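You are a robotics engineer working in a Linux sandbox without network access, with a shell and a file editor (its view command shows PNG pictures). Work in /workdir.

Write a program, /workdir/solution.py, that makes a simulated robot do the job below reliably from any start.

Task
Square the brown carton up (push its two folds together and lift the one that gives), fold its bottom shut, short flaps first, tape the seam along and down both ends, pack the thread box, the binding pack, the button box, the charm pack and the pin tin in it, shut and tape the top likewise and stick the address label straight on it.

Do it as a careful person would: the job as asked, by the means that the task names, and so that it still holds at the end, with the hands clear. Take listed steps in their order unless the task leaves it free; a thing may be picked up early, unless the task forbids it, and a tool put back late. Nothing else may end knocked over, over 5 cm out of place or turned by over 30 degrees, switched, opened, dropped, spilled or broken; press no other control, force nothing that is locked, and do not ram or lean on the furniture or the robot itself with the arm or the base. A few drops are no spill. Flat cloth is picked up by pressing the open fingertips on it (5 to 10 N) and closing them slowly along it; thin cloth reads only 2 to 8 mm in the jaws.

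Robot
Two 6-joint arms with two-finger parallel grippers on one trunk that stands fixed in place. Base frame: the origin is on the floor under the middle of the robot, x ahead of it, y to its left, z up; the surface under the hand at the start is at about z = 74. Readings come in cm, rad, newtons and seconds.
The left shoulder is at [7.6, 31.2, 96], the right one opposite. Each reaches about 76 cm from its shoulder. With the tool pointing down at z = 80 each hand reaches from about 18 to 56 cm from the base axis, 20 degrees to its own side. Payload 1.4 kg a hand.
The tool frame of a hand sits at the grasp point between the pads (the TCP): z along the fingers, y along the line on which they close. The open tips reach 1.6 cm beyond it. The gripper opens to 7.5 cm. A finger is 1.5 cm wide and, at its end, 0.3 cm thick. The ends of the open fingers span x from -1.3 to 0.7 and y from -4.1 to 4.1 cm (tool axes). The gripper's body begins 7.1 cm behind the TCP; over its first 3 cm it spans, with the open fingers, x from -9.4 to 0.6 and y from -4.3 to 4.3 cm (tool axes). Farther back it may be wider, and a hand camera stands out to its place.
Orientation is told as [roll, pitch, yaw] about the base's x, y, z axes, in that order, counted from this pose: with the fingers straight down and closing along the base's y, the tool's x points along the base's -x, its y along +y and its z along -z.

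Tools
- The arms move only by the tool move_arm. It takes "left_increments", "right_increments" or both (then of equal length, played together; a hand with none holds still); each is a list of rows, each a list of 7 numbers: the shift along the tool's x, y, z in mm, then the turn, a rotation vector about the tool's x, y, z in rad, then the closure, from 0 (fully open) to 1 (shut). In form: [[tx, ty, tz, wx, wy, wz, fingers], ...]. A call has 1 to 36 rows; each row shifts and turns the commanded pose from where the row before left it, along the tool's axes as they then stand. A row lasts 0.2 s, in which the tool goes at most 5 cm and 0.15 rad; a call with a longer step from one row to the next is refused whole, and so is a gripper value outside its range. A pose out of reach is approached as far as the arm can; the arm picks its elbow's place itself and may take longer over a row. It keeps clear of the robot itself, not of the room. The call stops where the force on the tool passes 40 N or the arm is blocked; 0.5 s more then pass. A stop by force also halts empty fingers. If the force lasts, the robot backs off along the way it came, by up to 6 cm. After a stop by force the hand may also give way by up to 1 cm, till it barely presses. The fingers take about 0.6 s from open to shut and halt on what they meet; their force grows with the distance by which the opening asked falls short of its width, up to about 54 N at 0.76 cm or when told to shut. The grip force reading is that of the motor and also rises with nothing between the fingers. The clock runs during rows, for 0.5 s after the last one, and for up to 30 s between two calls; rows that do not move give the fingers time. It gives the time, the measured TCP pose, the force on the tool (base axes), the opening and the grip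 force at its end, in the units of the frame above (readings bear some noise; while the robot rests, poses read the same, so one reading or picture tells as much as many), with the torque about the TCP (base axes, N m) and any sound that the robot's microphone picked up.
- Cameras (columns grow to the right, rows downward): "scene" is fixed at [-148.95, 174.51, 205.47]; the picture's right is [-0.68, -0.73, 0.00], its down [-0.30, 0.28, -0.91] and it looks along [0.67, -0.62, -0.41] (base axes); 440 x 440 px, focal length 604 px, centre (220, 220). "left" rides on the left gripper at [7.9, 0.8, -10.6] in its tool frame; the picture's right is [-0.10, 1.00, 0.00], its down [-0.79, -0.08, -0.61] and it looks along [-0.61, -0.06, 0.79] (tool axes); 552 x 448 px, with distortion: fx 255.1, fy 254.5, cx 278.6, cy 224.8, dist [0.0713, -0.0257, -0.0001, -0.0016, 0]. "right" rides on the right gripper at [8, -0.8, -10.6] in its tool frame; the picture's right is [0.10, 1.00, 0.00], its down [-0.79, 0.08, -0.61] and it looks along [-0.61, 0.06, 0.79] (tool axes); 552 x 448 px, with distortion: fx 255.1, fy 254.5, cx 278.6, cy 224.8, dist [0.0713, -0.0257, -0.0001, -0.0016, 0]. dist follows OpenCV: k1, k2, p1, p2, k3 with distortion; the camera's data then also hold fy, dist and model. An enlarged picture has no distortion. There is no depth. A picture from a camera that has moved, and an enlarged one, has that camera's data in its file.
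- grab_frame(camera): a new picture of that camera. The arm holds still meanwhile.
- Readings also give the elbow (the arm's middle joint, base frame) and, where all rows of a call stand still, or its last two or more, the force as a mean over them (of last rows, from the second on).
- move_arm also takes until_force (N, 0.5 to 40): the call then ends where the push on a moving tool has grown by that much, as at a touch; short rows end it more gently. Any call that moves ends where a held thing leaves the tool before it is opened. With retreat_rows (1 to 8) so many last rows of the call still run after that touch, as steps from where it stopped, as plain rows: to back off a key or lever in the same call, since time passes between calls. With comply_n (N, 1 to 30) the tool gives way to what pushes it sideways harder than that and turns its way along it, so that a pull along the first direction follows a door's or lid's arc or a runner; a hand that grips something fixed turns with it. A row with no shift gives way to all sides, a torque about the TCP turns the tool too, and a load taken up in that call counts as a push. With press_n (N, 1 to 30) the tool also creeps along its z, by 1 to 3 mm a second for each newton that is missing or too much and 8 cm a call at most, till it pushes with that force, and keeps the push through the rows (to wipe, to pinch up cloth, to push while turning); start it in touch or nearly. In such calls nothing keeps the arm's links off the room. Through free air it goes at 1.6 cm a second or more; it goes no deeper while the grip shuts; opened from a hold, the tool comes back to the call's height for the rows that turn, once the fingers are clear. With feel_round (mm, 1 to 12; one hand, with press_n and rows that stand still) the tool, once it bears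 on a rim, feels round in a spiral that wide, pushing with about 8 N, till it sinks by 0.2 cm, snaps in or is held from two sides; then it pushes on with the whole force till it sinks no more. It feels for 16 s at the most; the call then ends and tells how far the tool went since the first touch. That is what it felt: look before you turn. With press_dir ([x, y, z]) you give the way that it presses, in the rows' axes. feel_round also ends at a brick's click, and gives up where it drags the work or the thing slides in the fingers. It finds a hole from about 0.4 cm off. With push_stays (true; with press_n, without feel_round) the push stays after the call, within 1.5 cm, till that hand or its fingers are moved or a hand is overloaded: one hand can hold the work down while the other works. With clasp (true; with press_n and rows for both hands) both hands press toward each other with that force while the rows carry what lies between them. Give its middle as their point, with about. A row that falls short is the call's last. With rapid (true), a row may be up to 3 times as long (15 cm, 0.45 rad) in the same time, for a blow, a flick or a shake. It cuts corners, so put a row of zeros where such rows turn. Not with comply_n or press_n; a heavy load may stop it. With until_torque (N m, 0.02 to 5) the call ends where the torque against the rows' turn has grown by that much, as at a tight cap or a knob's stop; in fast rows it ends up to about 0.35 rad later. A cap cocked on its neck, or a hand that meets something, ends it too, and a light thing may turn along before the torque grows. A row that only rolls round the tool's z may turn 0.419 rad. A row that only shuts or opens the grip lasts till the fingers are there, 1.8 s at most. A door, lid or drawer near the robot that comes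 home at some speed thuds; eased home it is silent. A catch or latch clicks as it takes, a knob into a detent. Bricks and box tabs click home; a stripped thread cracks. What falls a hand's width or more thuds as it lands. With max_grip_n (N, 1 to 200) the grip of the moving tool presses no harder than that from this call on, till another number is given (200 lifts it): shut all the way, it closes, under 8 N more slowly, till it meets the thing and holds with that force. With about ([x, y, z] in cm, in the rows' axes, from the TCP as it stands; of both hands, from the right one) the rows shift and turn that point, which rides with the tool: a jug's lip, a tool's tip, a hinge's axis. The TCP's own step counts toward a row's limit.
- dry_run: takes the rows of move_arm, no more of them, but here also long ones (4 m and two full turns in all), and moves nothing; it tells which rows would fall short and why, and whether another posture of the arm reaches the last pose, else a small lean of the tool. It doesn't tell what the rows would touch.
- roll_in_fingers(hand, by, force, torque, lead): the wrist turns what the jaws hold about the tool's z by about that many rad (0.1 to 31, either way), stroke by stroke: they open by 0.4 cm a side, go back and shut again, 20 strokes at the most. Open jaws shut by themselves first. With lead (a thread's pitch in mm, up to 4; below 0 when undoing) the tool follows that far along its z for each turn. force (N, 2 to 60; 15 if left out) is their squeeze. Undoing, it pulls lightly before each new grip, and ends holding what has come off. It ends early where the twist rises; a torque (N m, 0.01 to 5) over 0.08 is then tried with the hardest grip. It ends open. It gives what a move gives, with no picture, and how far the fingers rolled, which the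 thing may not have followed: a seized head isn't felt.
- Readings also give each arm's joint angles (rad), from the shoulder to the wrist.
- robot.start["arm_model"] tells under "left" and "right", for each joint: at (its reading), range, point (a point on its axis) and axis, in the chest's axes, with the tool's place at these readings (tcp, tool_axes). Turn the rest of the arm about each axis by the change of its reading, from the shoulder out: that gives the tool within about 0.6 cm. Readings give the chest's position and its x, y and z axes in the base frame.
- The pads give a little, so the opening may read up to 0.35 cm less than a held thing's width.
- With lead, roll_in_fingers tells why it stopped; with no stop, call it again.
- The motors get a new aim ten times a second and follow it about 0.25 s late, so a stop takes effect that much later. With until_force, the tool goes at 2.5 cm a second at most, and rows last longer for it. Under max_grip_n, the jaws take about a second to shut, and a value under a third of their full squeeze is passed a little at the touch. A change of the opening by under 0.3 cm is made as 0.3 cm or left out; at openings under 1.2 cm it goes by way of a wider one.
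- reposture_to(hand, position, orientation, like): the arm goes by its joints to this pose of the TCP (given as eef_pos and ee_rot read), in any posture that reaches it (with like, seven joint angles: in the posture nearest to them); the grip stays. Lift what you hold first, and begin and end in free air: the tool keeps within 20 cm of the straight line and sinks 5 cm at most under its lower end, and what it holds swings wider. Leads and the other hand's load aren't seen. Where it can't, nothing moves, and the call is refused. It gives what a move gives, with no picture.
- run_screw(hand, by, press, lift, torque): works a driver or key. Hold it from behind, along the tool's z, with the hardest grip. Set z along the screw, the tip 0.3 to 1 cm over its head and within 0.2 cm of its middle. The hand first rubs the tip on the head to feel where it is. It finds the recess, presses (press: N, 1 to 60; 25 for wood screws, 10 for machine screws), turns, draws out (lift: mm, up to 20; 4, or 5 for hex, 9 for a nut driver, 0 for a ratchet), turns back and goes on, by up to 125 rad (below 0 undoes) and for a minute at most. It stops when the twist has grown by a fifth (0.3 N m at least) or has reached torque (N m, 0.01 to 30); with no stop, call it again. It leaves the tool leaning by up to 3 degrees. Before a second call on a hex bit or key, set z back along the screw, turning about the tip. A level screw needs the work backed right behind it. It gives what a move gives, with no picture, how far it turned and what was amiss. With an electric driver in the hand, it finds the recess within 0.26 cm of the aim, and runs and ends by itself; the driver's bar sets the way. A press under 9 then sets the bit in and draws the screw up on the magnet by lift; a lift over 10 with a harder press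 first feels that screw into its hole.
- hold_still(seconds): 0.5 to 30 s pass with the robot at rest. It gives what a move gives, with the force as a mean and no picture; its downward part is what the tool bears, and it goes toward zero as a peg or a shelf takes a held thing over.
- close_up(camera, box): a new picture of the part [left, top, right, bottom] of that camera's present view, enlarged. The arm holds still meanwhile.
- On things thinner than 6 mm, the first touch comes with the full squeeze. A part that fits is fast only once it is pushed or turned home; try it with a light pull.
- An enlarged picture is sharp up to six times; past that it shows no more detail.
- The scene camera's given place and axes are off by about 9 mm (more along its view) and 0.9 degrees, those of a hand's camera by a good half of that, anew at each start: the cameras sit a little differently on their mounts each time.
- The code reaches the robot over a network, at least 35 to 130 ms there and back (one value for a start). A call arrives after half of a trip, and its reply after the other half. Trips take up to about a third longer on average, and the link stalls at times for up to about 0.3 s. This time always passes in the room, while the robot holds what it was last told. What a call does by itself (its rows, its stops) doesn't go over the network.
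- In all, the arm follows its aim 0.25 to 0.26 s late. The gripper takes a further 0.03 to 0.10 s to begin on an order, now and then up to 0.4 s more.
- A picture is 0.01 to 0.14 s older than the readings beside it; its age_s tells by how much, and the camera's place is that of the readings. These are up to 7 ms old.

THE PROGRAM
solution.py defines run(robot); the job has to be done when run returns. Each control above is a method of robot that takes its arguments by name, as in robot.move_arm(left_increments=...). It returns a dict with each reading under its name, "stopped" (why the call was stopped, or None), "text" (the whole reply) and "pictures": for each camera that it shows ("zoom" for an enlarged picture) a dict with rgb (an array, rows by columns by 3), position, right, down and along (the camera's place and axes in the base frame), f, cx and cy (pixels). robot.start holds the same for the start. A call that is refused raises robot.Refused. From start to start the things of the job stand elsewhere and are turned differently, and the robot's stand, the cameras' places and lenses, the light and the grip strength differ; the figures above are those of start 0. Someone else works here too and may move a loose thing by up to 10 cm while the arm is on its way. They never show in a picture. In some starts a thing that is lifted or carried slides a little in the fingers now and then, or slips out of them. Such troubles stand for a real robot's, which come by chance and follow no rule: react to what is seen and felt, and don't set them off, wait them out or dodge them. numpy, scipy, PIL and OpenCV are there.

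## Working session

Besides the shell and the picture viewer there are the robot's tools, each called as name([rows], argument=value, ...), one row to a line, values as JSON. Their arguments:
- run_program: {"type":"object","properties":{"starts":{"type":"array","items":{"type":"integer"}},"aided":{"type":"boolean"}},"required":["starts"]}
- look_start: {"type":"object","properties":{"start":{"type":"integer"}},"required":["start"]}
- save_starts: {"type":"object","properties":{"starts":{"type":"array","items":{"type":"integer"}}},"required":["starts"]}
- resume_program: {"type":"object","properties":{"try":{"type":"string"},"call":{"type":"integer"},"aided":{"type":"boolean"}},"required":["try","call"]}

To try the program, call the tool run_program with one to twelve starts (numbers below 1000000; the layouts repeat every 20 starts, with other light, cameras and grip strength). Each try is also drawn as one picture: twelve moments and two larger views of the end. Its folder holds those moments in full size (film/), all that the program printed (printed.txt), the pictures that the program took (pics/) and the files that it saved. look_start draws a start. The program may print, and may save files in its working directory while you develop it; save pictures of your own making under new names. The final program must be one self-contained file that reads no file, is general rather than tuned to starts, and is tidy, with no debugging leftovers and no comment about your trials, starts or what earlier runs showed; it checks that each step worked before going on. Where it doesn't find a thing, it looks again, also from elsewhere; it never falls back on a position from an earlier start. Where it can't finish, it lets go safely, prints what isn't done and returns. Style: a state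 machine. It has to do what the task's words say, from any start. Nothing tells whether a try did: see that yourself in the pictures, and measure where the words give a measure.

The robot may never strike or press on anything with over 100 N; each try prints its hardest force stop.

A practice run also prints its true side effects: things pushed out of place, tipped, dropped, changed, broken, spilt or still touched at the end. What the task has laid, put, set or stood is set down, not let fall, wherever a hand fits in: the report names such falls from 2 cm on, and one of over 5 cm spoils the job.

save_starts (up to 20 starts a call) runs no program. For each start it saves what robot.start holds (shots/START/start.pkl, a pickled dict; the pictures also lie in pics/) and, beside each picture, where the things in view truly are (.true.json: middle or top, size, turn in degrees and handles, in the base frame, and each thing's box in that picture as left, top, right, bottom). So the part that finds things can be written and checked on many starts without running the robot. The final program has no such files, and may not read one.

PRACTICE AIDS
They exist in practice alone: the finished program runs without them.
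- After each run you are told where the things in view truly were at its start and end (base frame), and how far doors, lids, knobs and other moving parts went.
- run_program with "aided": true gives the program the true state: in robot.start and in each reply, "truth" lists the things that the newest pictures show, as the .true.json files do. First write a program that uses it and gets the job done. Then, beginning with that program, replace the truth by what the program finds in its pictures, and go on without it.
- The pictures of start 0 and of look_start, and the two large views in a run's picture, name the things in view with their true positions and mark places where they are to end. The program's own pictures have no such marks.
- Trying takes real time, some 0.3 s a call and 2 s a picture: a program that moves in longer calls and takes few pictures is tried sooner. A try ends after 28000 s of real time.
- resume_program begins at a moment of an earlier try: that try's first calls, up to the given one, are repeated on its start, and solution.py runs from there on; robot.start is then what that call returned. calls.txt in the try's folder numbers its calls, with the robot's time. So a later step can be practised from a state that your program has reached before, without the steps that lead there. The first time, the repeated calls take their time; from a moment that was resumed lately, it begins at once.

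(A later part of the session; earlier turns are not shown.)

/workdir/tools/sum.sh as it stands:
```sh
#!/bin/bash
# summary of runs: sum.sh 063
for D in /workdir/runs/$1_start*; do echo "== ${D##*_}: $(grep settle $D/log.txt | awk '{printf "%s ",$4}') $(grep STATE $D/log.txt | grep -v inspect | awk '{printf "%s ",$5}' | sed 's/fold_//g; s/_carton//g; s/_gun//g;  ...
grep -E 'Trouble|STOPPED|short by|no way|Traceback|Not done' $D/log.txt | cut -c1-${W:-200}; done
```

run_program(starts=[102,103,104,105,106,107,108,109,120,121,123,129], aided=true)

```text
start 102: the program ran to its end; ended at 1438 s after 694 calls; force stops 0; side effects: none; picture: runs/093_start102/film.png
truly, at the start (base frame, cm): thread box middle [56.3, 24.6, 76.1], turned -89.0 degrees; brown carton inside top [37.6, -8.2, 82.3], turned -107.0 degrees; binding pack middle [47.3, 24.5, 75.6], turned -89.0 degrees; button box middle [38.3, 25.4, 75.9], turned -89.0 degrees; charm pack middle [53.4, 13.9, 75.8], turned -89.0 degrees; pin tin middle [41.4, 14.0, 75.7], turned -89.0 degrees; address label middle [62.1, -31.2, 81.5], turned -104.0 degrees; red tape gun middle [45.2, -47.2, 76.9], turned -1.0 degrees; brown carton right wall middle [36.1, -28.2, 74.5], turned to 2.0 degrees (shut 90.0, open 0.0); brown carton right bottom flap middle [27.8, -25.6, 74.5], turned to -0.0 degrees (shut 90.0, open 0.0); brown carton back wall middle [37.2, -24.8, 75.1], turned to 178.0 degrees (shut 90.0, open 0.0); brown carton back bottom flap middle [28.5, -22.1, 75.1], turned to 0.0 degrees (shut 90.0, open 0.0); brown carton right top flap middle [44.5, -30.7, 74.5], turned to -0.0 degrees (shut 90.0, open 0.0); brown carton back top flap middle [45.9, -27.5, 75.1], turned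 to 0.0 degrees (shut 90.0, open 0.0); order board middle [47.4, 20.0, 74.3], turned -89.0 degrees
truly, at the end (base frame, cm): brown carton middle [43.6, 3.9, 79.2], turned -15.0 degrees; address label middle [40.4, -7.9, 84.5], turned -105.0 degrees; red tape gun middle [45.1, -47.3, 76.9], turned -1.0 degrees; order board middle [47.4, 20.0, 74.3], turned -89.0 degrees; brown carton back wall middle [39.4, -11.9, 79.2], turned to 90.5 degrees (shut 90.0, open 0.0); brown carton back top flap middle [40.5, -8.0, 84.3], turned to 90.2 degrees (shut 90.0, open 0.0); label feeder middle [64.6, -31.8, 77.7], turned -104.0 degrees
truly, parts that move: brown carton right wall turns from 90 (shut) to 0 (open) degrees: 2 at the start, 2 to 90.8 on the way, 89.5 at the end; brown carton right bottom flap turns from 90 (shut) to 0 (open) degrees: -0 at the start, -0 to 158.3 on the way, 89.7 at the end; brown carton back wall turns from 90 (shut) to 0 (open) degrees: 178 at the start, 45 to 178 on the way, 90.5 at the end; brown carton back bottom flap turns from 90 (shut) to 0 (open) degrees: 0 at the start, -3.2 to 90.5 on the way, 90 at the end; brown carton right top flap turns from 90 (shut) to 0 (open) degrees: -0 at the start, -0 to 143.5 on the way, 90 at the end; brown carton back top flap turns from 90 (shut) to 0 (open) degrees: 0 at the start, -0.1 to 90.3 on the way, 90.2 at the end; brown carton front bottom flap turns from 90 (shut) to 0 (open) degrees: 0 at the start, -1.7 to 90.4 on the way, 90 at the end; brown carton front top flap turns from 90 (shut) to 0 (open) degrees: 0 at the start, -2.1 to 90.3 on the way, 90.1 at the end

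start 103: the program ran to its end; ended at 1416 s after 681 calls; force stops 0; side effects: none; picture: runs/093_start103/film.png
truly, at the start (base frame, cm): brown carton middle [36.3, -10.1, 74.2], turned -96.0 degrees; thread box middle [57.3, 25.8, 76.1], turned -94.0 degrees; brown carton inside top [31.9, -9.6, 82.3], turned -96.0 degrees; binding pack middle [48.3, 26.4, 75.6], turned -94.0 degrees; button box middle [39.4, 28.1, 75.9], turned -94.0 degrees; charm pack middle [53.5, 15.3, 75.8], turned -94.0 degrees; pin tin middle [41.6, 16.4, 75.7], turned -94.0 degrees; address label middle [59.4, -30.1, 81.5], turned -114.0 degrees; brown carton left bottom flap middle [28.0, -5.7, 74.8], turned to 0.0 degrees (shut 90.0, open 0.0); brown carton left wall middle [36.7, -6.6, 74.8], turned to 2.0 degrees (shut 90.0, open 0.0); brown carton front bottom flap middle [27.2, -9.1, 74.2], turned to 0.0 degrees (shut 90.0, open 0.0); brown carton left top flap middle [45.4, -7.6, 74.8], turned to 0.0 degrees (shut 90.0, open 0.0); brown carton front top flap middle [45.4, -11.1, 74.2], turned to 0.0 degrees (shut 90.0, open 0.0); brown carton back bottom flap middle [25.5, -25.0, 75.1], turned to 0.0 degrees (shut 90.0, open 0.0); brown carton back wall middle [34.5, -26.0, 75.1], turned to 178.0 degrees (shut 90.0, open 0.0); brown carton back top flap middle [43.6, -27.0, 75.1], turned to 0.0 degrees (shut 90.0, open 0.0)
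truly, at the end (base frame, cm): brown carton middle [43.2, 4.1, 79.2], turned -12.0 degrees; address label middle [40.6, -7.8, 84.5], turned -101.0 degrees; red tape gun middle [45.2, -47.3, 76.9], turned 0.0 degrees; order board middle [48.0, 21.9, 74.3], turned -94.0 degrees; label feeder middle [61.8, -31.2, 77.7], turned -114.0 degrees; brown carton back wall middle [39.9, -11.9, 79.2], turned to 90.5 degrees (shut 90.0, open 0.0); brown carton back top flap middle [40.8, -8.0, 84.3], turned to 90.3 degrees (shut 90.0, open 0.0)
truly, parts that move: brown carton left bottom flap turns from 90 (shut) to 0 (open) degrees: 0 at the start, 0 to 151.8 on the way, 89.7 at the end; brown carton left wall turns from 90 (shut) to 0 (open) degrees: 2 at the start, 2 to 135 on the way, 89.5 at the end; brown carton front bottom flap turns from 90 (shut) to 0 (open) degrees: 0 at the start, -2.5 to 90.3 on the way, 90 at the end; brown carton left top flap turns from 90 (shut) to 0 (open) degrees: 0 at the start, 0 to 137.9 on the way, 90 at the end; brown carton front top flap turns from 90 (shut) to 0 (open) degrees: 0 at the start, -2.1 to 90.3 on the way, 90.1 at the end; brown carton back bottom flap turns from 90 (shut) to 0 (open) degrees: 0 at the start, -2.8 to 90.4 on the way, 90 at the end; brown carton back wall turns from 90 (shut) to 0 (open) degrees: 178 at the start, 45 to 178 on the way, 90.5 at the end; brown carton back top flap turns from 90 (shut) to 0 (open) degrees: 0 at the start, 0 to 90.3 on the way, 90.3 at the end

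start 104: the program ran to its end; ended at 1405 s after 701 calls; force stops 0; side effects: none; picture: runs/093_start104/film.png
truly, at the start (base frame, cm): brown carton middle [37.5, -6.2, 74.2], turned -102.0 degrees; thread box middle [56.0, 25.0, 76.1], turned -90.0 degrees; brown carton inside top [33.2, -5.2, 82.3], turned -102.0 degrees; binding pack middle [47.0, 25.0, 75.6], turned -90.0 degrees; button box middle [38.0, 26.0, 75.9], turned -90.0 degrees; charm pack middle [53.0, 14.3, 75.8], turned -90.0 degrees; pin tin middle [41.0, 14.5, 75.7], turned -90.0 degrees; address label middle [58.2, -29.9, 81.5], turned -87.0 degrees; brown carton back bottom flap middle [25.3, -19.9, 75.1], turned to 0.0 degrees (shut 90.0, open 0.0); brown carton back wall middle [34.2, -21.8, 75.1], turned to 178.0 degrees (shut 90.0, open 0.0); brown carton front bottom flap middle [28.6, -4.3, 74.2], turned to 0.0 degrees (shut 90.0, open 0.0); brown carton left bottom flap middle [29.7, -0.9, 74.8], turned to 0.0 degrees (shut 90.0, open 0.0); brown carton left wall middle [38.2, -2.7, 74.8], turned to 2.0 degrees (shut 90.0, open 0.0); brown carton back top flap middle [43.2, -23.7, 75.1], turned to 0.0 degrees (shut 90.0, open 0.0); brown carton front top flap middle [46.5, -8.0, 74.2], turned to 0.0 degrees (shut 90.0, open 0.0); brown carton left top flap middle [46.8, -4.5, 74.8], turned to 0.0 degrees (shut 90.0, open 0.0)
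truly, at the end (base frame, cm): brown carton middle [44.0, 3.5, 79.2], turned -14.0 degrees; address label middle [41.3, -8.0, 84.5], turned -103.0 degrees; red tape gun middle [43.7, -46.8, 76.9], turned 8.0 degrees; order board middle [47.0, 20.5, 74.3], turned -90.0 degrees; label feeder middle [60.8, -29.7, 77.7], turned -86.0 degrees; brown carton back wall middle [40.6, -12.5, 79.2], turned to 91.8 degrees (shut 90.0, open 0.0); brown carton back top flap middle [41.5, -8.5, 84.3], turned to 90.2 degrees (shut 90.0, open 0.0)
truly, parts that move: brown carton back bottom flap turns from 90 (shut) to 0 (open) degrees: 0 at the start, -2.1 to 90.3 on the way, 90 at the end; brown carton back wall turns from 90 (shut) to 0 (open) degrees: 178 at the start, 45 to 178 on the way, 91.8 at the end; brown carton front bottom flap turns from 90 (shut) to 0 (open) degrees: 0 at the start, -2 to 90.3 on the way, 90 at the end; brown carton left bottom flap turns from 90 (shut) to 0 (open) degrees: 0 at the start, 0 to 152 on the way, 89.7 at the end; brown carton left wall turns from 90 (shut) to 0 (open) degrees: 2 at the start, 2 to 96.4 on the way, 88.2 at the end; brown carton back top flap turns from 90 (shut) to 0 (open) degrees: 0 at the start, 0 to 90.3 on the way, 90.2 at the end; brown carton front top flap turns from 90 (shut) to 0 (open) degrees: 0 at the start, -2.1 to 90.4 on the way, 90.2 at the end; brown carton left top flap turns from 90 (shut) to 0 (open) degrees: 0 at the start, 0 to 152.5 on the way, 91.4 at the end
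Trouble in pack: a finger landed on the binding pack.

start 105: the program ran to its end; ended at 1412 s after 686 calls; force stops 0; side effects: none; picture: runs/093_start105/film.png
truly, at the start (base frame, cm): brown carton middle [43.6, -6.7, 74.2], turned -124.0 degrees; thread box middle [56.0, 25.0, 76.1], turned -90.0 degrees; brown carton inside top [39.9, -4.2, 82.3], turned -124.0 degrees; binding pack middle [47.0, 25.0, 75.6], turned -90.0 degrees; button box middle [38.0, 26.0, 75.9], turned -90.0 degrees; charm pack middle [53.0, 14.3, 75.8], turned -90.0 degrees; pin tin middle [41.0, 14.5, 75.7], turned -90.0 degrees; address label middle [57.5, -28.7, 81.5], turned -94.0 degrees; brown carton back bottom flap middle [27.0, -14.8, 75.1], turned to 0.0 degrees (shut 90.0, open 0.0); order board middle [47.0, 20.5, 74.3], turned -90.0 degrees; brown carton back wall middle [34.5, -19.9, 75.1], turned to 178.0 degrees (shut 90.0, open 0.0); brown carton right bottom flap middle [25.4, -17.9, 74.5], turned to -0.0 degrees (shut 90.0, open 0.0); brown carton front bottom flap middle [36.1, -1.6, 74.2], turned to 0.0 degrees (shut 90.0, open 0.0); brown carton right wall middle [32.6, -22.8, 74.5], turned to 2.0 degrees (shut 90.0, open 0.0); brown carton left bottom flap middle [38.4, 1.1, 74.8], turned to 0.0 degrees (shut 90.0, open 0.0); brown carton left wall middle [45.6, -3.8, 74.8], turned to 2.0 degrees (shut 90.0, open 0.0)
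truly, at the end (base frame, cm): brown carton middle [43.5, 3.8, 79.2], turned -12.0 degrees; address label middle [41.0, -8.1, 84.5], turned -101.0 degrees; red tape gun middle [44.6, -49.1, 76.9], turned 1.0 degrees; order board middle [47.0, 20.5, 74.3], turned -90.0 degrees; label feeder middle [60.1, -28.8, 77.7], turned -94.0 degrees; brown carton back wall middle [40.3, -12.2, 79.2], turned to 90.5 degrees (shut 90.0, open 0.0); brown carton back top flap middle [41.1, -8.2, 84.3], turned to 90.3 degrees (shut 90.0, open 0.0)
truly, parts that move: brown carton back bottom flap turns from 90 (shut) to 0 (open) degrees: 0 at the start, -2.1 to 90.3 on the way, 90 at the end; brown carton back wall turns from 90 (shut) to 0 (open) degrees: 178 at the start, 45 to 178 on the way, 90.5 at the end; brown carton right bottom flap turns from 90 (shut) to 0 (open) degrees: -0 at the start, -0 to 151.2 on the way, 89.7 at the end; brown carton front bottom flap turns from 90 (shut) to 0 (open) degrees: 0 at the start, -1.9 to 90.3 on the way, 90.1 at the end; brown carton right wall turns from 90 (shut) to 0 (open) degrees: 2 at the start, 2 to 135 on the way, 89.5 at the end; brown carton left bottom flap turns from 90 (shut) to 0 (open) degrees: 0 at the start, 0 to 152.7 on the way, 89.7 at the end; brown carton left wall turns from 90 (shut) to 0 (open) degrees: 2 at the start, 2 to 96.8 on the way, 89.5 at the end; brown carton right top flap turns from 90 (shut) to 0 (open) degrees: -0 at the start, -0 to 143.5 on the way, 90 at the end

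start 106: the program ran to its end; ended at 1428 s after 682 calls; force stops 0; side effects: none; picture: runs/093_start106/film.png
truly, at the start (base frame, cm): brown carton middle [40.9, -4.7, 74.2], turned -93.0 degrees; thread box middle [56.0, 25.0, 76.1], turned -90.0 degrees; brown carton inside top [36.4, -4.5, 82.3], turned -93.0 degrees; binding pack middle [47.0, 25.0, 75.6], turned -90.0 degrees; button box middle [38.0, 26.0, 75.9], turned -90.0 degrees; charm pack middle [53.0, 14.3, 75.8], turned -90.0 degrees; pin tin middle [41.0, 14.5, 75.7], turned -90.0 degrees; address label middle [59.5, -32.8, 81.5], turned -83.0 degrees; brown carton front bottom flap middle [31.8, -4.2, 74.2], turned to 0.0 degrees (shut 90.0, open 0.0); brown carton left bottom flap middle [32.4, -0.7, 74.8], turned to 0.0 degrees (shut 90.0, open 0.0); brown carton back bottom flap middle [30.9, -20.2, 75.1], turned to 0.0 degrees (shut 90.0, open 0.0); brown carton left wall middle [41.1, -1.2, 74.8], turned to 2.0 degrees (shut 90.0, open 0.0); brown carton right bottom flap middle [31.1, -23.7, 74.5], turned to -0.0 degrees (shut 90.0, open 0.0); brown carton back wall middle [40.0, -20.7, 75.1], turned to 178.0 degrees (shut 90.0, open 0.0); brown carton right wall middle [39.9, -24.2, 74.5], turned to 2.0 degrees (shut 90.0, open 0.0); brown carton left top flap middle [49.8, -1.6, 74.8], turned to 0.0 degrees (shut 90.0, open 0.0)
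truly, at the end (base frame, cm): brown carton middle [44.7, 4.5, 79.2], turned -14.0 degrees; address label middle [42.0, -7.0, 84.5], turned -104.0 degrees; red tape gun middle [44.9, -47.0, 76.9], turned 0.0 degrees; order board middle [47.0, 20.5, 74.3], turned -90.0 degrees; label feeder middle [62.0, -32.5, 77.7], turned -83.0 degrees; brown carton back wall middle [41.0, -11.5, 79.2], turned to 90.6 degrees (shut 90.0, open 0.0); brown carton back top flap middle [42.0, -7.5, 84.3], turned to 90.1 degrees (shut 90.0, open 0.0)
truly, parts that move: brown carton front bottom flap turns from 90 (shut) to 0 (open) degrees: 0 at the start, -2.3 to 90.3 on the way, 90 at the end; brown carton left bottom flap turns from 90 (shut) to 0 (open) degrees: 0 at the start, 0 to 152 on the way, 89.7 at the end; brown carton back bottom flap turns from 90 (shut) to 0 (open) degrees: 0 at the start, -2.1 to 90.4 on the way, 90 at the end; brown carton left wall turns from 90 (shut) to 0 (open) degrees: 2 at the start, 2 to 96.6 on the way, 89.4 at the end; brown carton right bottom flap turns from 90 (shut) to 0 (open) degrees: -0 at the start, -0 to 158.7 on the way, 89.7 at the end; brown carton back wall turns from 90 (shut) to 0 (open) degrees: 178 at the start, 45 to 178 on the way, 90.6 at the end; brown carton right wall turns from 90 (shut) to 0 (open) degrees: 2 at the start, 2 to 135 on the way, 89.4 at the end; brown carton left top flap turns from 90 (shut) to 0 (open) degrees: 0 at the start, 0 to 137.9 on the way, 89.8 at the end

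start 107: the program ran to its end; ended at 1369 s after 683 calls; force stops 0; side effects: none; picture: runs/093_start107/film.png
truly, at the start (base frame, cm): brown carton middle [37.8, -8.9, 74.2], turned -95.0 degrees; thread box middle [54.3, 25.2, 76.1], turned -80.0 degrees; brown carton inside top [33.4, -8.6, 82.3], turned -95.0 degrees; binding pack middle [45.4, 23.7, 75.6], turned -80.0 degrees; button box middle [36.4, 23.2, 75.9], turned -80.0 degrees; charm pack middle [53.1, 14.2, 75.8], turned -80.0 degrees; pin tin middle [41.3, 12.4, 75.7], turned -80.0 degrees; address label middle [59.5, -30.1, 81.5], turned -82.0 degrees; brown carton back wall middle [36.5, -24.8, 75.1], turned to 178.0 degrees (shut 90.0, open 0.0); brown carton back bottom flap middle [27.4, -24.1, 75.1], turned to 0.0 degrees (shut 90.0, open 0.0); brown carton left wall middle [38.1, -5.4, 74.8], turned to 2.0 degrees (shut 90.0, open 0.0); brown carton front bottom flap middle [28.7, -8.2, 74.2], turned to 0.0 degrees (shut 90.0, open 0.0); brown carton back top flap middle [45.6, -25.6, 75.1], turned to 0.0 degrees (shut 90.0, open 0.0); order board middle [46.2, 19.3, 74.3], turned -80.0 degrees; brown carton left bottom flap middle [29.4, -4.7, 74.8], turned to 0.0 degrees (shut 90.0, open 0.0); brown carton front top flap middle [46.9, -9.7, 74.2], turned to 0.0 degrees (shut 90.0, open 0.0)
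truly, at the end (base frame, cm): brown carton middle [44.7, 4.3, 79.2], turned -12.0 degrees; address label middle [42.2, -7.3, 84.5], turned -101.0 degrees; red tape gun middle [44.9, -47.4, 76.9], turned -5.0 degrees; order board middle [46.2, 19.3, 74.3], turned -80.0 degrees; label feeder middle [62.0, -29.7, 77.7], turned -82.0 degrees; brown carton back wall middle [41.4, -11.8, 79.2], turned to 90.4 degrees (shut 90.0, open 0.0); brown carton back top flap middle [42.2, -7.8, 84.3], turned to 90.1 degrees (shut 90.0, open 0.0)
truly, parts that move: brown carton back wall turns from 90 (shut) to 0 (open) degrees: 178 at the start, 45 to 178 on the way, 90.4 at the end; brown carton back bottom flap turns from 90 (shut) to 0 (open) degrees: 0 at the start, -2.1 to 90.3 on the way, 90 at the end; brown carton left wall turns from 90 (shut) to 0 (open) degrees: 2 at the start, 2 to 135 on the way, 89.6 at the end; brown carton front bottom flap turns from 90 (shut) to 0 (open) degrees: 0 at the start, -1.6 to 90.3 on the way, 90 at the end; brown carton back top flap turns from 90 (shut) to 0 (open) degrees: 0 at the start, 0 to 90.3 on the way, 90.1 at the end; brown carton left bottom flap turns from 90 (shut) to 0 (open) degrees: 0 at the start, 0 to 152.7 on the way, 89.7 at the end; brown carton front top flap turns from 90 (shut) to 0 (open) degrees: 0 at the start, -2.2 to 90.3 on the way, 90.1 at the end; brown carton right bottom flap turns from 90 (shut) to 0 (open) degrees: -0 at the start, -0 to 152.5 on the way, 89.7 at the end

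start 108: the program ran to its end; ended at 1475 s after 734 calls; force stops 0; side effects: none; picture: runs/093_start108/film.png
truly, at the start (base frame, cm): brown carton middle [40.3, -9.4, 74.2], turned -90.0 degrees; thread box middle [55.1, 28.6, 76.1], turned -83.0 degrees; brown carton inside top [35.8, -9.5, 82.3], turned -90.0 degrees; binding pack middle [46.1, 27.6, 75.6], turned -83.0 degrees; button box middle [37.1, 27.5, 75.9], turned -83.0 degrees; charm pack middle [53.3, 17.6, 75.8], turned -83.0 degrees; pin tin middle [41.4, 16.4, 75.7], turned -83.0 degrees; address label middle [59.7, -29.4, 81.5], turned -99.0 degrees; brown carton left bottom flap middle [31.5, -5.9, 74.8], turned to 0.0 degrees (shut 90.0, open 0.0); brown carton front bottom flap middle [31.1, -9.5, 74.2], turned to 0.0 degrees (shut 90.0, open 0.0); brown carton left wall middle [40.3, -5.9, 74.8], turned to 2.0 degrees (shut 90.0, open 0.0); brown carton back bottom flap middle [31.2, -25.5, 75.1], turned to 0.0 degrees (shut 90.0, open 0.0); brown carton back wall middle [40.3, -25.4, 75.1], turned to 178.0 degrees (shut 90.0, open 0.0); brown carton right bottom flap middle [31.6, -29.0, 74.5], turned to -0.0 degrees (shut 90.0, open 0.0); brown carton left top flap middle [49.0, -5.9, 74.8], turned to 0.0 degrees (shut 90.0, open 0.0); brown carton front top flap middle [49.4, -9.4, 74.2], turned to 0.0 degrees (shut 90.0, open 0.0)
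truly, at the end (base frame, cm): brown carton middle [42.9, 3.6, 79.2], turned -14.0 degrees; address label middle [40.0, -8.5, 84.5], turned -104.0 degrees; red tape gun middle [43.3, -46.4, 76.9], turned -1.0 degrees; order board middle [46.7, 23.1, 74.3], turned -83.0 degrees; brown carton back wall middle [39.1, -12.3, 79.2], turned to 90.4 degrees (shut 90.0, open 0.0); label feeder middle [62.3, -29.8, 77.7], turned -100.0 degrees; brown carton back top flap middle [40.1, -8.4, 84.3], turned to 90.3 degrees (shut 90.0, open 0.0)
truly, parts that move: brown carton left bottom flap turns from 90 (shut) to 0 (open) degrees: 0 at the start, 0 to 153.2 on the way, 89.7 at the end; brown carton front bottom flap turns from 90 (shut) to 0 (open) degrees: 0 at the start, -2.2 to 90.3 on the way, 90 at the end; brown carton left wall turns from 90 (shut) to 0 (open) degrees: 2 at the start, 2 to 94.4 on the way, 89.6 at the end; brown carton back bottom flap turns from 90 (shut) to 0 (open) degrees: 0 at the start, -2 to 90.3 on the way, 90 at the end; brown carton back wall turns from 90 (shut) to 0 (open) degrees: 178 at the start, 45 to 178 on the way, 90.4 at the end; brown carton right bottom flap turns from 90 (shut) to 0 (open) degrees: -0 at the start, -0 to 150 on the way, 89.7 at the end; brown carton left top flap turns from 90 (shut) to 0 (open) degrees: 0 at the start, 0 to 138 on the way, 90 at the end; brown carton front top flap turns from 90 (shut) to 0 (open) degrees: 0 at the start, -2 to 90.3 on the way, 90.1 at the end
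Trouble in pack: the charm pack has tilted in the fingers.
Trouble in pack: an arm was stopped: stopped in row 4 (left hand): the held thing left the tool; the commanded pose is now the measured one.

start 109: the program ran to its end; ended at 1404 s after 710 calls; force stops 0; side effects: none; picture: runs/093_start109/film.png
truly, at the start (base frame, cm): brown carton middle [36.2, -6.3, 74.2], turned -60.0 degrees; thread box middle [56.9, 27.2, 76.1], turned -90.0 degrees; brown carton inside top [32.4, -8.6, 82.3], turned -60.0 degrees; binding pack middle [47.9, 27.3, 75.6], turned -90.0 degrees; button box middle [38.9, 28.3, 75.9], turned -90.0 degrees; charm pack middle [53.9, 16.5, 75.8], turned -90.0 degrees; pin tin middle [41.9, 16.8, 75.7], turned -90.0 degrees; address label middle [61.9, -31.2, 81.5], turned -86.0 degrees; red tape gun middle [42.2, -48.0, 76.9], turned 0.0 degrees; brown carton right bottom flap middle [38.5, -27.5, 74.5], turned to -0.0 degrees (shut 90.0, open 0.0); brown carton back bottom flap middle [36.4, -24.7, 75.1], turned to 0.0 degrees (shut 90.0, open 0.0); brown carton back wall middle [44.3, -20.1, 75.1], turned to 178.0 degrees (shut 90.0, open 0.0); brown carton front bottom flap middle [28.3, -10.9, 74.2], turned to 0.0 degrees (shut 90.0, open 0.0); order board middle [47.9, 22.8, 74.3], turned -90.0 degrees; brown carton left bottom flap middle [26.9, -7.7, 74.8], turned to 0.0 degrees (shut 90.0, open 0.0)
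truly, at the end (base frame, cm): brown carton middle [44.9, 3.6, 79.2], turned -14.0 degrees; address label middle [42.2, -8.0, 84.5], turned -103.0 degrees; red tape gun middle [42.3, -48.1, 76.9], turned 1.0 degrees; order board middle [47.9, 22.8, 74.3], turned -90.0 degrees; brown carton back wall middle [41.2, -12.3, 79.2], turned to 90.4 degrees (shut 90.0, open 0.0); label feeder middle [64.5, -31.1, 77.7], turned -86.0 degrees; brown carton back top flap middle [42.2, -8.4, 84.3], turned to 90.2 degrees (shut 90.0, open 0.0)
truly, parts that move: brown carton right bottom flap turns from 90 (shut) to 0 (open) degrees: -0 at the start, -0 to 154.6 on the way, 89.7 at the end; brown carton back bottom flap turns from 90 (shut) to 0 (open) degrees: 0 at the start, -2.8 to 90.4 on the way, 90 at the end; brown carton back wall turns from 90 (shut) to 0 (open) degrees: 178 at the start, 45 to 178 on the way, 90.4 at the end; brown carton front bottom flap turns from 90 (shut) to 0 (open) degrees: 0 at the start, -1.5 to 90.3 on the way, 90 at the end; brown carton left bottom flap turns from 90 (shut) to 0 (open) degrees: 0 at the start, 0 to 152.3 on the way, 89.7 at the end; brown carton right top flap turns from 90 (shut) to 0 (open) degrees: -0 at the start, -0 to 143.5 on the way, 89.9 at the end; brown carton back top flap turns from 90 (shut) to 0 (open) degrees: 0 at the start, -0.3 to 90.3 on the way, 90.2 at the end; brown carton left top flap turns from 90 (shut) to 0 (open) degrees: 0 at the start, -0.9 to 137.9 on the way, 89.9 at the end

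start 120: the program ran to its end; ended at 1466 s after 708 calls; force stops 0; side effects: none; picture: runs/093_start120/film.png
truly, at the start (base frame, cm): brown carton middle [42.3, -9.7, 74.2], turned -92.0 degrees; thread box middle [58.1, 22.6, 76.1], turned -103.0 degrees; brown carton inside top [37.8, -9.6, 82.3], turned -92.0 degrees; binding pack middle [49.4, 24.6, 75.6], turned -103.0 degrees; button box middle [40.9, 27.7, 75.9], turned -103.0 degrees; charm pack middle [52.8, 12.8, 75.8], turned -103.0 degrees; pin tin middle [41.1, 15.8, 75.7], turned -103.0 degrees; address label middle [60.0, -30.3, 81.5], turned -102.0 degrees; brown carton front bottom flap middle [33.1, -9.5, 74.2], turned to 0.0 degrees (shut 90.0, open 0.0); brown carton left bottom flap middle [33.6, -6.0, 74.8], turned to 0.0 degrees (shut 90.0, open 0.0); brown carton back bottom flap middle [32.7, -25.5, 75.1], turned to 0.0 degrees (shut 90.0, open 0.0); brown carton left wall middle [42.3, -6.2, 74.8], turned to 2.0 degrees (shut 90.0, open 0.0); brown carton right bottom flap middle [33.0, -29.0, 74.5], turned to -0.0 degrees (shut 90.0, open 0.0); brown carton back wall middle [41.8, -25.7, 75.1], turned to 178.0 degrees (shut 90.0, open 0.0); brown carton right wall middle [41.7, -29.3, 74.5], turned to 2.0 degrees (shut 90.0, open 0.0); brown carton left top flap middle [51.1, -6.5, 74.8], turned to 0.0 degrees (shut 90.0, open 0.0)
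truly, at the end (base frame, cm): brown carton middle [43.5, 4.0, 79.2], turned -12.0 degrees; address label middle [40.9, -7.8, 84.5], turned -102.0 degrees; red tape gun middle [44.8, -47.1, 76.9], turned 2.0 degrees; order board middle [48.4, 20.2, 74.3], turned -103.0 degrees; brown carton back wall middle [40.1, -12.0, 79.2], turned to 90.4 degrees (shut 90.0, open 0.0); label feeder middle [62.6, -30.8, 77.7], turned -102.0 degrees; brown carton back top flap middle [40.9, -8.0, 84.3], turned to 90.3 degrees (shut 90.0, open 0.0)
truly, parts that move: brown carton front bottom flap turns from 90 (shut) to 0 (open) degrees: 0 at the start, -2.1 to 90.3 on the way, 90 at the end; brown carton left bottom flap turns from 90 (shut) to 0 (open) degrees: 0 at the start, 0 to 152.6 on the way, 89.7 at the end; brown carton back bottom flap turns from 90 (shut) to 0 (open) degrees: 0 at the start, -2.4 to 90.4 on the way, 90 at the end; brown carton left wall turns from 90 (shut) to 0 (open) degrees: 2 at the start, 2 to 135 on the way, 89.6 at the end; brown carton right bottom flap turns from 90 (shut) to 0 (open) degrees: -0 at the start, -0 to 152.9 on the way, 89.7 at the end; brown carton back wall turns from 90 (shut) to 0 (open) degrees: 178 at the start, 45 to 178 on the way, 90.4 at the end; brown carton right wall turns from 90 (shut) to 0 (open) degrees: 2 at the start, 2 to 135 on the way, 89.6 at the end; brown carton left top flap turns from 90 (shut) to 0 (open) degrees: 0 at the start, 0 to 137.9 on the way, 90 at the end
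Trouble in pack: the hand missed the binding pack.

start 121: the program ran to its end; ended at 1408 s after 687 calls; force stops 0; side effects: none; picture: runs/093_start121/film.png
truly, at the start (base frame, cm): thread box middle [56.9, 26.5, 76.1], turned -91.0 degrees; brown carton inside top [32.6, -10.9, 82.3], turned -81.0 degrees; binding pack middle [47.9, 26.6, 75.6], turned -91.0 degrees; button box middle [38.9, 27.8, 75.9], turned -91.0 degrees; charm pack middle [53.7, 15.8, 75.8], turned -91.0 degrees; pin tin middle [41.7, 16.2, 75.7], turned -91.0 degrees; address label middle [62.3, -30.8, 81.5], turned -81.0 degrees; brown carton left bottom flap middle [27.8, -8.1, 74.8], turned to 0.0 degrees (shut 90.0, open 0.0); brown carton front bottom flap middle [28.0, -11.6, 74.2], turned to 0.0 degrees (shut 90.0, open 0.0); brown carton left wall middle [36.5, -6.8, 74.8], turned to 2.0 degrees (shut 90.0, open 0.0); brown carton back bottom flap middle [30.4, -27.4, 75.1], turned to 0.0 degrees (shut 90.0, open 0.0); brown carton left top flap middle [45.1, -5.5, 74.8], turned to 0.0 degrees (shut 90.0, open 0.0); brown carton front top flap middle [46.0, -8.9, 74.2], turned to 0.0 degrees (shut 90.0, open 0.0); brown carton back wall middle [39.4, -26.0, 75.1], turned to 178.0 degrees (shut 90.0, open 0.0); brown carton right bottom flap middle [31.3, -30.8, 74.5], turned to -0.0 degrees (shut 90.0, open 0.0); brown carton right wall middle [39.9, -29.5, 74.5], turned to 2.0 degrees (shut 90.0, open 0.0)
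truly, at the end (base frame, cm): brown carton middle [45.3, 3.8, 79.2], turned -15.0 degrees; address label middle [41.8, -7.6, 84.5], turned -104.0 degrees; red tape gun middle [44.2, -46.6, 76.9], turned -1.0 degrees; order board middle [47.8, 22.1, 74.3], turned -91.0 degrees; brown carton back wall middle [41.3, -12.0, 79.2], turned to 90.5 degrees (shut 90.0, open 0.0); brown carton back top flap middle [42.3, -8.1, 84.3], turned to 90.2 degrees (shut 90.0, open 0.0); label feeder middle [64.8, -30.3, 77.7], turned -81.0 degrees
truly, parts that move: brown carton left bottom flap turns from 90 (shut) to 0 (open) degrees: 0 at the start, 0 to 152.7 on the way, 89.7 at the end; brown carton front bottom flap turns from 90 (shut) to 0 (open) degrees: 0 at the start, -2.1 to 90.3 on the way, 90 at the end; brown carton left wall turns from 90 (shut) to 0 (open) degrees: 2 at the start, 2 to 95.7 on the way, 89.5 at the end; brown carton back bottom flap turns from 90 (shut) to 0 (open) degrees: 0 at the start, -2.1 to 90.3 on the way, 90 at the end; brown carton left top flap turns from 90 (shut) to 0 (open) degrees: 0 at the start, 0 to 137.9 on the way, 89.9 at the end; brown carton front top flap turns from 90 (shut) to 0 (open) degrees: 0 at the start, -2.2 to 90.3 on the way, 90.1 at the end; brown carton back wall turns from 90 (shut) to 0 (open) degrees: 178 at the start, 45 to 178 on the way, 90.5 at the end; brown carton right bottom flap turns from 90 (shut) to 0 (open) degrees: -0 at the start, -0 to 151 on the way, 89.7 at the end

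start 123: the program ran to its end; ended at 1362 s after 663 calls; force stops 0; side effects: none; picture: runs/093_start123/film.png
truly, at the start (base frame, cm): thread box middle [57.3, 25.7, 76.1], turned -94.0 degrees; brown carton inside top [31.9, -9.6, 82.3], turned -96.0 degrees; binding pack middle [48.3, 26.4, 75.6], turned -94.0 degrees; button box middle [39.4, 28.1, 75.9], turned -94.0 degrees; charm pack middle [53.5, 15.3, 75.8], turned -94.0 degrees; pin tin middle [41.6, 16.4, 75.7], turned -94.0 degrees; address label middle [59.4, -30.1, 81.5], turned -114.0 degrees; brown carton front bottom flap middle [27.2, -9.1, 74.2], turned to 0.0 degrees (shut 90.0, open 0.0); brown carton left bottom flap middle [28.0, -5.7, 74.8], turned to 0.0 degrees (shut 90.0, open 0.0); brown carton left wall middle [36.7, -6.6, 74.8], turned to 2.0 degrees (shut 90.0, open 0.0); brown carton back bottom flap middle [25.5, -25.0, 75.1], turned to 0.0 degrees (shut 90.0, open 0.0); brown carton back wall middle [34.5, -26.0, 75.1], turned to 178.0 degrees (shut 90.0, open 0.0); brown carton front top flap middle [45.4, -11.1, 74.2], turned to 0.0 degrees (shut 90.0, open 0.0); brown carton left top flap middle [45.4, -7.6, 74.8], turned to 0.0 degrees (shut 90.0, open 0.0); brown carton back top flap middle [43.6, -27.0, 75.1], turned to 0.0 degrees (shut 90.0, open 0.0); label feeder middle [61.8, -31.2, 77.7], turned -114.0 degrees
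truly, at the end (base frame, cm): brown carton middle [43.8, 3.7, 79.2], turned -14.0 degrees; address label middle [40.9, -7.8, 84.5], turned -102.0 degrees; red tape gun middle [44.9, -47.2, 76.9], turned 0.0 degrees; order board middle [48.0, 21.9, 74.3], turned -94.0 degrees; brown carton back wall middle [39.9, -12.2, 79.2], turned to 90.5 degrees (shut 90.0, open 0.0); label feeder middle [61.8, -31.2, 77.7], turned -114.0 degrees; brown carton back top flap middle [40.9, -8.3, 84.3], turned to 90.1 degrees (shut 90.0, open 0.0)
truly, parts that move: brown carton front bottom flap turns from 90 (shut) to 0 (open) degrees: 0 at the start, -2.1 to 90.3 on the way, 90 at the end; brown carton left bottom flap turns from 90 (shut) to 0 (open) degrees: 0 at the start, 0 to 151.9 on the way, 89.7 at the end; brown carton left wall turns from 90 (shut) to 0 (open) degrees: 2 at the start, 2 to 135 on the way, 89.5 at the end; brown carton back bottom flap turns from 90 (shut) to 0 (open) degrees: 0 at the start, -3.8 to 90.4 on the way, 90 at the end; brown carton back wall turns from 90 (shut) to 0 (open) degrees: 178 at the start, 45 to 178 on the way, 90.5 at the end; brown carton front top flap turns from 90 (shut) to 0 (open) degrees: 0 at the start, -2.1 to 90.3 on the way, 90.1 at the end; brown carton left top flap turns from 90 (shut) to 0 (open) degrees: 0 at the start, 0 to 137.9 on the way, 89.9 at the end; brown carton back top flap turns from 90 (shut) to 0 (open) degrees: 0 at the start, 0 to 90.3 on the way, 90.1 at the end

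start 129: the program ran to its end; ended at 1485 s after 714 calls; force stops 0; side effects: none; picture: runs/093_start129/film.png
truly, at the start (base frame, cm): brown carton middle [36.2, -6.3, 74.2], turned -60.0 degrees; thread box middle [56.9, 27.2, 76.1], turned -90.0 degrees; brown carton inside top [32.4, -8.6, 82.3], turned -60.0 degrees; binding pack middle [47.9, 27.3, 75.6], turned -90.0 degrees; button box middle [38.9, 28.3, 75.9], turned -90.0 degrees; charm pack middle [53.9, 16.5, 75.8], turned -90.0 degrees; pin tin middle [41.9, 16.8, 75.7], turned -90.0 degrees; address label middle [61.9, -31.2, 81.5], turned -86.0 degrees; order board middle [47.9, 22.8, 74.3], turned -90.0 degrees; brown carton left bottom flap middle [26.9, -7.7, 74.8], turned to 0.0 degrees (shut 90.0, open 0.0); brown carton front bottom flap middle [28.3, -10.9, 74.2], turned to 0.0 degrees (shut 90.0, open 0.0); brown carton left wall middle [34.4, -3.3, 74.8], turned to 2.0 degrees (shut 90.0, open 0.0); brown carton back bottom flap middle [36.4, -24.7, 75.1], turned to 0.0 degrees (shut 90.0, open 0.0); brown carton left top flap middle [42.0, 1.2, 74.8], turned to 0.0 degrees (shut 90.0, open 0.0); brown carton back wall middle [44.3, -20.1, 75.1], turned to 178.0 degrees (shut 90.0, open 0.0); brown carton front top flap middle [44.1, -1.7, 74.2], turned to 0.0 degrees (shut 90.0, open 0.0)
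truly, at the end (base frame, cm): brown carton middle [44.4, 3.6, 79.2], turned -10.0 degrees; address label middle [42.3, -8.2, 84.5], turned -100.0 degrees; red tape gun middle [42.4, -47.9, 76.9], turned -1.0 degrees; order board middle [47.9, 22.8, 74.3], turned -90.0 degrees; brown carton back wall middle [41.7, -12.5, 79.2], turned to 90.4 degrees (shut 90.0, open 0.0); label feeder middle [64.5, -31.1, 77.7], turned -86.0 degrees; brown carton back top flap middle [42.4, -8.5, 84.3], turned to 90.2 degrees (shut 90.0, open 0.0)
truly, parts that move: brown carton left bottom flap turns from 90 (shut) to 0 (open) degrees: 0 at the start, 0 to 152.2 on the way, 89.7 at the end; brown carton front bottom flap turns from 90 (shut) to 0 (open) degrees: 0 at the start, -1.5 to 90.3 on the way, 90 at the end; brown carton left wall turns from 90 (shut) to 0 (open) degrees: 2 at the start, 2 to 135 on the way, 89.6 at the end; brown carton back bottom flap turns from 90 (shut) to 0 (open) degrees: 0 at the start, -2.1 to 90.3 on the way, 90 at the end; brown carton left top flap turns from 90 (shut) to 0 (open) degrees: 0 at the start, 0 to 137.9 on the way, 89.9 at the end; brown carton back wall turns from 90 (shut) to 0 (open) degrees: 178 at the start, 45 to 178 on the way, 90.4 at the end; brown carton front top flap turns from 90 (shut) to 0 (open) degrees: 0 at the start, -2.2 to 90.3 on the way, 90.1 at the end; brown carton back top flap turns from 90 (shut) to 0 (open) degrees: 0 at the start, 0 to 90.3 on the way, 90.2 at the end
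```

```bash
cd /workdir && tools/sum.sh 093; python3 tools/margins.py 093; for s in 104 120 108; do echo == $s; grep -n -B9 -A9 "PRINT" runs/093_start$s/log.txt | cut -c1-230; done
```

```text
== start102: oooooooooooooooooo  align square stand short move long tape check_tape turn_over slide stand pack look_in shove look_in pack look_in shove look_in pack look_in pack look_in pack look_in move short long tape check_tape align label check_label return return rest 
== start103: oooooooooooooooooo  align square stand short move long tape check_tape turn_over stand pack look_in shove look_in pack look_in shove look_in pack look_in pack look_in pack look_in move short long tape check_tape align label check_label return return rest 
== start104: oooooooooooooooooo  align square stand short move long tape check_tape turn_over stand pack look_in shove look_in pack recover pack look_in shove look_in pack look_in pack look_in pack look_in move short long tape check_tape align label check_label return return rest 
334 PRINT Trouble in pack: a finger landed on the binding pack.
== start105: oooooooooooooooooo  align square stand short move long tape check_tape turn_over stand pack look_in shove look_in pack look_in shove look_in pack look_in pack look_in pack look_in move short long tape check_tape align label check_label return return rest 
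== start106: oxoooooooooooooooo  align square stand short move long tape check_tape turn_over stand pack look_in shove look_in pack look_in shove look_in pack look_in pack look_in pack look_in move short long tape check_tape align label check_label return return rest 
== start107: ooooo-oooooooooooo  align square stand short move long tape check_tape turn_over stand pack look_in shove look_in pack look_in shove look_in pack look_in pack look_in pack look_in move short long tape check_tape align label check_label return return rest 
== start108: oooooooooooooooooo  align square stand short move long tape check_tape turn_over stand pack look_in shove look_in pack look_in shove look_in pack look_in pack recover pack look_in pack recover look_in pack look_in move short long tape check_tape align label check_label return return rest 
393 PRINT Trouble in pack: the charm pack has tilted in the fingers.
445    STOPPED stopped in row 4 (left hand): the held thing left the tool; the commanded pose is now the measured one | left joints allow a turn about the tool's z of: [0.524, -3.665] / stopped in row
445 PRINT Trouble in pack: an arm was stopped: stopped in row 4 (left hand): the held thing left the tool; the commanded pose is now the measured one.
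== start109: ooooooooooooooooo-  align align square stand short move long tape check_tape turn_over stand pack look_in shove look_in pack look_in shove look_in pack look_in pack look_in pack look_in move short long tape check_tape align label check_label return return rest 
== start120: oooooooooooooooooo  align square stand short move long tape check_tape turn_over stand pack look_in shove look_in pack recover pack look_in shove look_in pack look_in pack look_in pack look_in move short long tape check_tape align label check_label return return rest 
336 PRINT Trouble in pack: the hand missed the binding pack.
== start121: ooooo-oooooooooooo  align square stand short move long tape check_tape turn_over stand pack look_in shove look_in pack look_in shove look_in pack look_in pack look_in pack look_in move short long tape check_tape align label check_label return return rest 
== start123: oooooooooooo-ooooo  align square stand short long tape check_tape turn_over stand pack look_in shove look_in pack look_in shove look_in pack look_in pack look_in pack look_in move short long tape check_tape align label check_label return return rest 
== start129: oooooooooooooooooo  align align square stand short move long tape check_tape turn_over slide stand pack look_in shove look_in pack look_in shove look_in pack look_in pack look_in pack look_in move short long tape check_tape align label check_label return return rest 
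carton q 335 med 0.89 0.82@093_129:291 0.84@093_103:44 0.84@093_107:133 0.84@093_108:169 0.84@093_109:441 0.84@093_109:464 0.85@093_102:171
carton err 335 med 0.10 0.30@093_121:119 0.26@093_107:133 0.25@093_108:78 0.25@093_107:97 0.23@093_120:80 0.23@093_120:118 0.22@093_105:135
carton yaw err 335 med 0.34 0.93@093_106:172 0.87@093_106:131 0.87@093_102:95 0.86@093_106:117 0.82@093_106:95 0.79@093_107:97 0.79@093_107:172
gun share 72 med 0.86 0.80@093_109:204 0.80@093_109:551 0.80@093_109:695 0.81@093_129:712 0.82@093_104:29 0.82@093_104:699 0.82@093_109:27
label share 36 med 0.92 0.87@093_109:27 0.89@093_103:625 0.89@093_103:664 0.89@093_109:655 0.91@093_104:645 0.91@093_108:679 0.91@093_120:653
tape min 24 med 19.50 8.00@093_106:254 8.00@093_107:253 8.00@093_108:251 9.00@093_104:255 10.00@093_129:272 11.00@093_103:254 11.00@093_109:284
tape unseen 24 med 0.00 0.00@093_129:632 0.00@093_129:272 0.00@093_123:583 0.00@093_123:241 0.00@093_121:604 0.00@093_121:257 0.00@093_120:624
roller miss 570 med 0.61 1.45@093_121:566 1.41@093_108:600 1.29@093_121:568 1.29@093_123:547 1.27@093_129:590 1.15@093_121:570 1.13@093_120:597
roller aside 570 med 0.08 0.65@093_104:236 0.64@093_102:590 0.58@093_103:235 0.50@093_120:603 0.49@093_107:234 0.48@093_102:232 0.47@093_121:585
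shut 24 med 0.34 0.09@093_108:179 0.14@093_108:581 0.26@093_123:169 0.27@093_103:181 0.27@093_106:182 0.28@093_123:511 0.30@093_120:184
cut 24 med 52.00 52.00@093_129:617 52.00@093_129:256 52.00@093_123:568 52.00@093_123:226 52.00@093_121:589 52.00@093_121:242 52.00@093_120:609
down 60 med -0.23 -1.22@093_104:445 -1.21@093_103:422 -1.16@093_120:448 -0.88@093_105:424 -0.87@093_123:408 -0.80@093_102:437 -0.73@093_106:422
grasp 64 med -0.12 -1.59@093_104:334 -0.38@093_104:353 -0.32@093_120:299 -0.29@093_104:297 -0.29@093_106:296 -0.29@093_109:363 -0.28@093_107:335
flap open 47 med 0.26 0.24@093_102:455 0.24@093_104:126 0.24@093_104:281 0.24@093_104:463 0.24@093_104:90 0.24@093_121:124 0.24@093_121:283
patch gain 85 med 15.62 -0.19@093_108:461 4.50@093_109:392 4.62@093_120:386 4.69@093_121:366 5.12@093_107:364 5.69@093_102:374 6.00@093_123:348
== 104
112-319 STATE 2 5 inspect 5
113-324 carton stands (43.23 -7.19 150) sh -2 fl (-0 2 0 -1) un (90 90 90 90) q 0.89 | err (0.05 0.06 -0.29) sh 0 (-0 2 -1 -0) res 0.08
114-324 STATE 2 5 look_in 2
115-326    inside thread(1.5 3.7 -3.1 3.7 3) moved (-0.05 -0.06 0)
116-326    patch thread box 15.75 0.00 -2.75
117-326 STATE 2 4 pack 1
118-329    find binding pack (47.63 25.19 82.68) 66 0.63 0.28 -0.82 NONE err None true (47 25 75.6) -90.00 tilt 0
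119-329 NONE err None true (38 26 75.9) -90.00 tilt 0
120-334 grasp (-0.15 0.23 -1.59) (0.6 -0.14 -2.94)
121:334 PRINT Trouble in pack: a finger landed on the binding pack.
122-334 STATE 2 4 recover 1
123-342 carton stands (43.18 -7.16 149.9) sh -2 fl (-0 2 1 -0) un (90 90 90 90) q 0.90 | err (0.01 0.09 -0.36) sh -0 (-0 2 0 -0) res 0.08
124-342 STATE 2 4 inspect 1
125-346 carton stands (43.22 -7.18 150) sh -2 fl (-0 2 0 -1) un (90 90 90 90) q 0.90 | err (0.04 0.07 -0.26) sh 0 (-0 2 -1 -0) res 0.08
126-346 STATE 2 4 pack 2
127-349    find button box (35.37 25.43 -0.11) 17 0.65 0.45 -0.68 NONE err None true (38 26 75.9) -90.00 tilt 0
128-353 grasp (-0.04 0.12 -0.38) (0 0 0)
129-354 binding pack 4.32
130-358    in hand binding pack (0.06 0.04 0.12 -2.8 0.11) 0.84 | err (0.23 0.08 -0.11) 2.79
== 120
115-326 carton stands (43.08 -6.91 150.1) sh -2 fl (-0 2 0 -1) un (90 90 90 90) q 0.89 | err (0.05 0.07 -0.12) sh 0 (-0 2 -1 -0) res 0.09
116-326 STATE 2 5 look_in 2
117-328    inside thread(1.8 3.7 -3.1 4.8 3) moved (-0.05 -0.07 0)
118-328    patch thread box 15.88 0.00 -2.50
119-328 STATE 2 4 pack 1
120-331    find binding pack (50.53 24.43 69.88) 66 0.68 0.35 -0.80 NONE err None true (49.4 24.6 75.6) -103.00 tilt 0
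121-331    find button box (40.49 28.13 56.85) 33 0.47 0.50 -0.83 NONE err None true (40.9 27.7 75.9) -103.00 tilt 0
122-335 grasp (0.08 -0.15 -0.26) (0 0 0)
123-336 binding pack 0.00
124:336 PRINT Trouble in pack: the hand missed the binding pack.
125-336 STATE 2 4 recover 1
126-345 carton stands (43 -6.83 150) sh -2 fl (0 2 0 -1) un (90 90 90 90) q 0.90 | err (-0.03 0.16 -0.22) sh 0 (0 2 -1 0) res 0.07
127-345 STATE 2 4 inspect 1
128-349 carton stands (43.05 -6.86 150.1) sh -2 fl (0 1 -0 -1) un (90 90 90 90) q 0.89 | err (0.02 0.12 -0.11) sh 1 (0 1 -1 0) res 0.09
129-349 STATE 2 4 pack 2
130-352    find button box (40.84 27.97 62.23) 33 0.56 0.49 -0.83 NONE err None true (40.9 27.7 75.9) -103.00 tilt 0
131-357 grasp (-0.02 -0.14 -0.15) (0.22 -0.41 -0.98)
132-358 binding pack 4.32
133-362    in hand binding pack (-0.2 -0.03 0.02 -0.56 0.02) 0.85 | err (0.2 0.02 -0.19) 0.71
== 108
142-373 STATE 2 3 inspect 1
143-378 carton stands (42.76 -6.93 148.8) sh -2 fl (0 1 -0 -0) un (90 90 90 90) q 0.90 | err (0.06 0.09 -0.4) sh 0 (0 1 -1 0) res 0.08
144-378 STATE 2 3 look_in 1
145-380    inside thread(1.6 3.5 -3.1 3.8 3) binding(1.7 -3.9 -3.7 -6.2 3) button(-7.6 -4 -3.3 -2.2 0) moved (-0.06 -0.09 0)
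146-380    patch button box 25.25 5.44 -10.75
147-380 STATE 2 2 pack 1
148-388 grasp (-0.18 -0.08 0.06) (-0.28 0.2 -0.11)
149-389 charm pack 5.54
150-393    in hand charm pack (0.09 -0.19 0.05 -9.97 -1.74) 0.55 (0.82 0.02 0.77 -74.47 0.96) 0.91 | err (-0.22 0.2 0.19) 3.99
151:393 PRINT Trouble in pack: the charm pack has tilted in the fingers.
152-393 STATE 2 2 recover 1
153-407 carton stands (42.65 -6.89 148.9) sh -2 fl (0 2 -0 -0) un (90 90 90 90) q 0.90 | err (-0.05 0.14 -0.3) sh 0 (0 2 -1 0) res 0.08
154-407 STATE 2 2 inspect 1
155-411 carton stands (42.78 -6.93 148.9) sh -2 fl (-0 1 0 -0) un (90 90 90 90) q 0.90 | err (0.08 0.09 -0.28) sh 0 (-0 1 -1 0) res 0.08
156-411 STATE 2 2 pack 2
157-419 grasp (-0.24 -0.11 0.14) (-0.42 -0.12 -0.15)
158-420 charm pack 5.54
159-424    in hand charm pack (-0.1 -0.02 -0.05 -2.21 0.32) 0.91 | err (-0 0 0.11) -1.01
160-426 down (-0.45 -0.13 -0.34) 5.57
--
162-433 carton stands (42.76 -6.93 148.9) sh -2 fl (-0 1 0 -0) un (90 90 90 90) q 0.90 | err (0.07 0.09 -0.36) sh 0 (-0 1 -1 0) res 0.08
163-433 STATE 2 2 look_in 1
164-435    inside thread(1.6 3.5 -3.1 3.8 3) binding(1.7 -3.9 -3.7 -5.2 3) button(-7.6 -4 -3.3 -2.2 0) charm(-1.6 -3.7 -1.1 -0.2 8) moved (-0.07 -0.09 0)
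165-435    patch charm pack 16.94 0.00 -4.50
166-435 STATE 2 1 pack 1
167-443 grasp (-0.44 -0.04 -0.07) (-0.6 -0.17 0.05)
168-444 pin tin 5.23
169-445    STOPPED stopped in row 4 (left hand): the held thing left the tool; the commanded pose is now the measured one | left joints allow a turn about the tool's z of: [0.524, -3.665] / stopped in row 4 (left hand): the held t
170-445    ! stopped in row 4 (left hand): the held thing left the tool; the commanded pose is now the measured one
171:445 PRINT Trouble in pack: an arm was stopped: stopped in row 4 (left hand): the held thing left the tool; the commanded pose is now the measured one.
172-445 STATE 2 1 recover 1
173-455 carton stands (42.6 -6.92 148.9) sh -2 fl (0 2 1 -0) un (90 90 90 90) q 0.90 | err (-0.1 0.11 -0.31) sh 0 (0 2 -0 0) res 0.08
174-455 STATE 2 1 inspect 1
175-459 carton stands (42.78 -6.94 148.9) sh -2 fl (-0 1 -0 -0) un (90 90 90 90) q 0.90 | err (0.09 0.08 -0.37) sh 1 (-0 1 -1 0) res 0.08
176-459 STATE 2 1 look_in 1
177-461    inside thread(1.6 3.5 -3.1 3.8 3) binding(1.7 -3.9 -3.7 -5.2 3) button(-7.6 -4 -3.3 -2.2 0) charm(-1.6 -3.7 -1.1 -0.2 8) moved (-0.09 -0.08 0)
178-461    patch pin tin 8.50 8.69 -6.00
179-463 STATE 2 1 pack 2
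180-470 grasp (-0.09 0.08 -0.08) (0 0 0)
```

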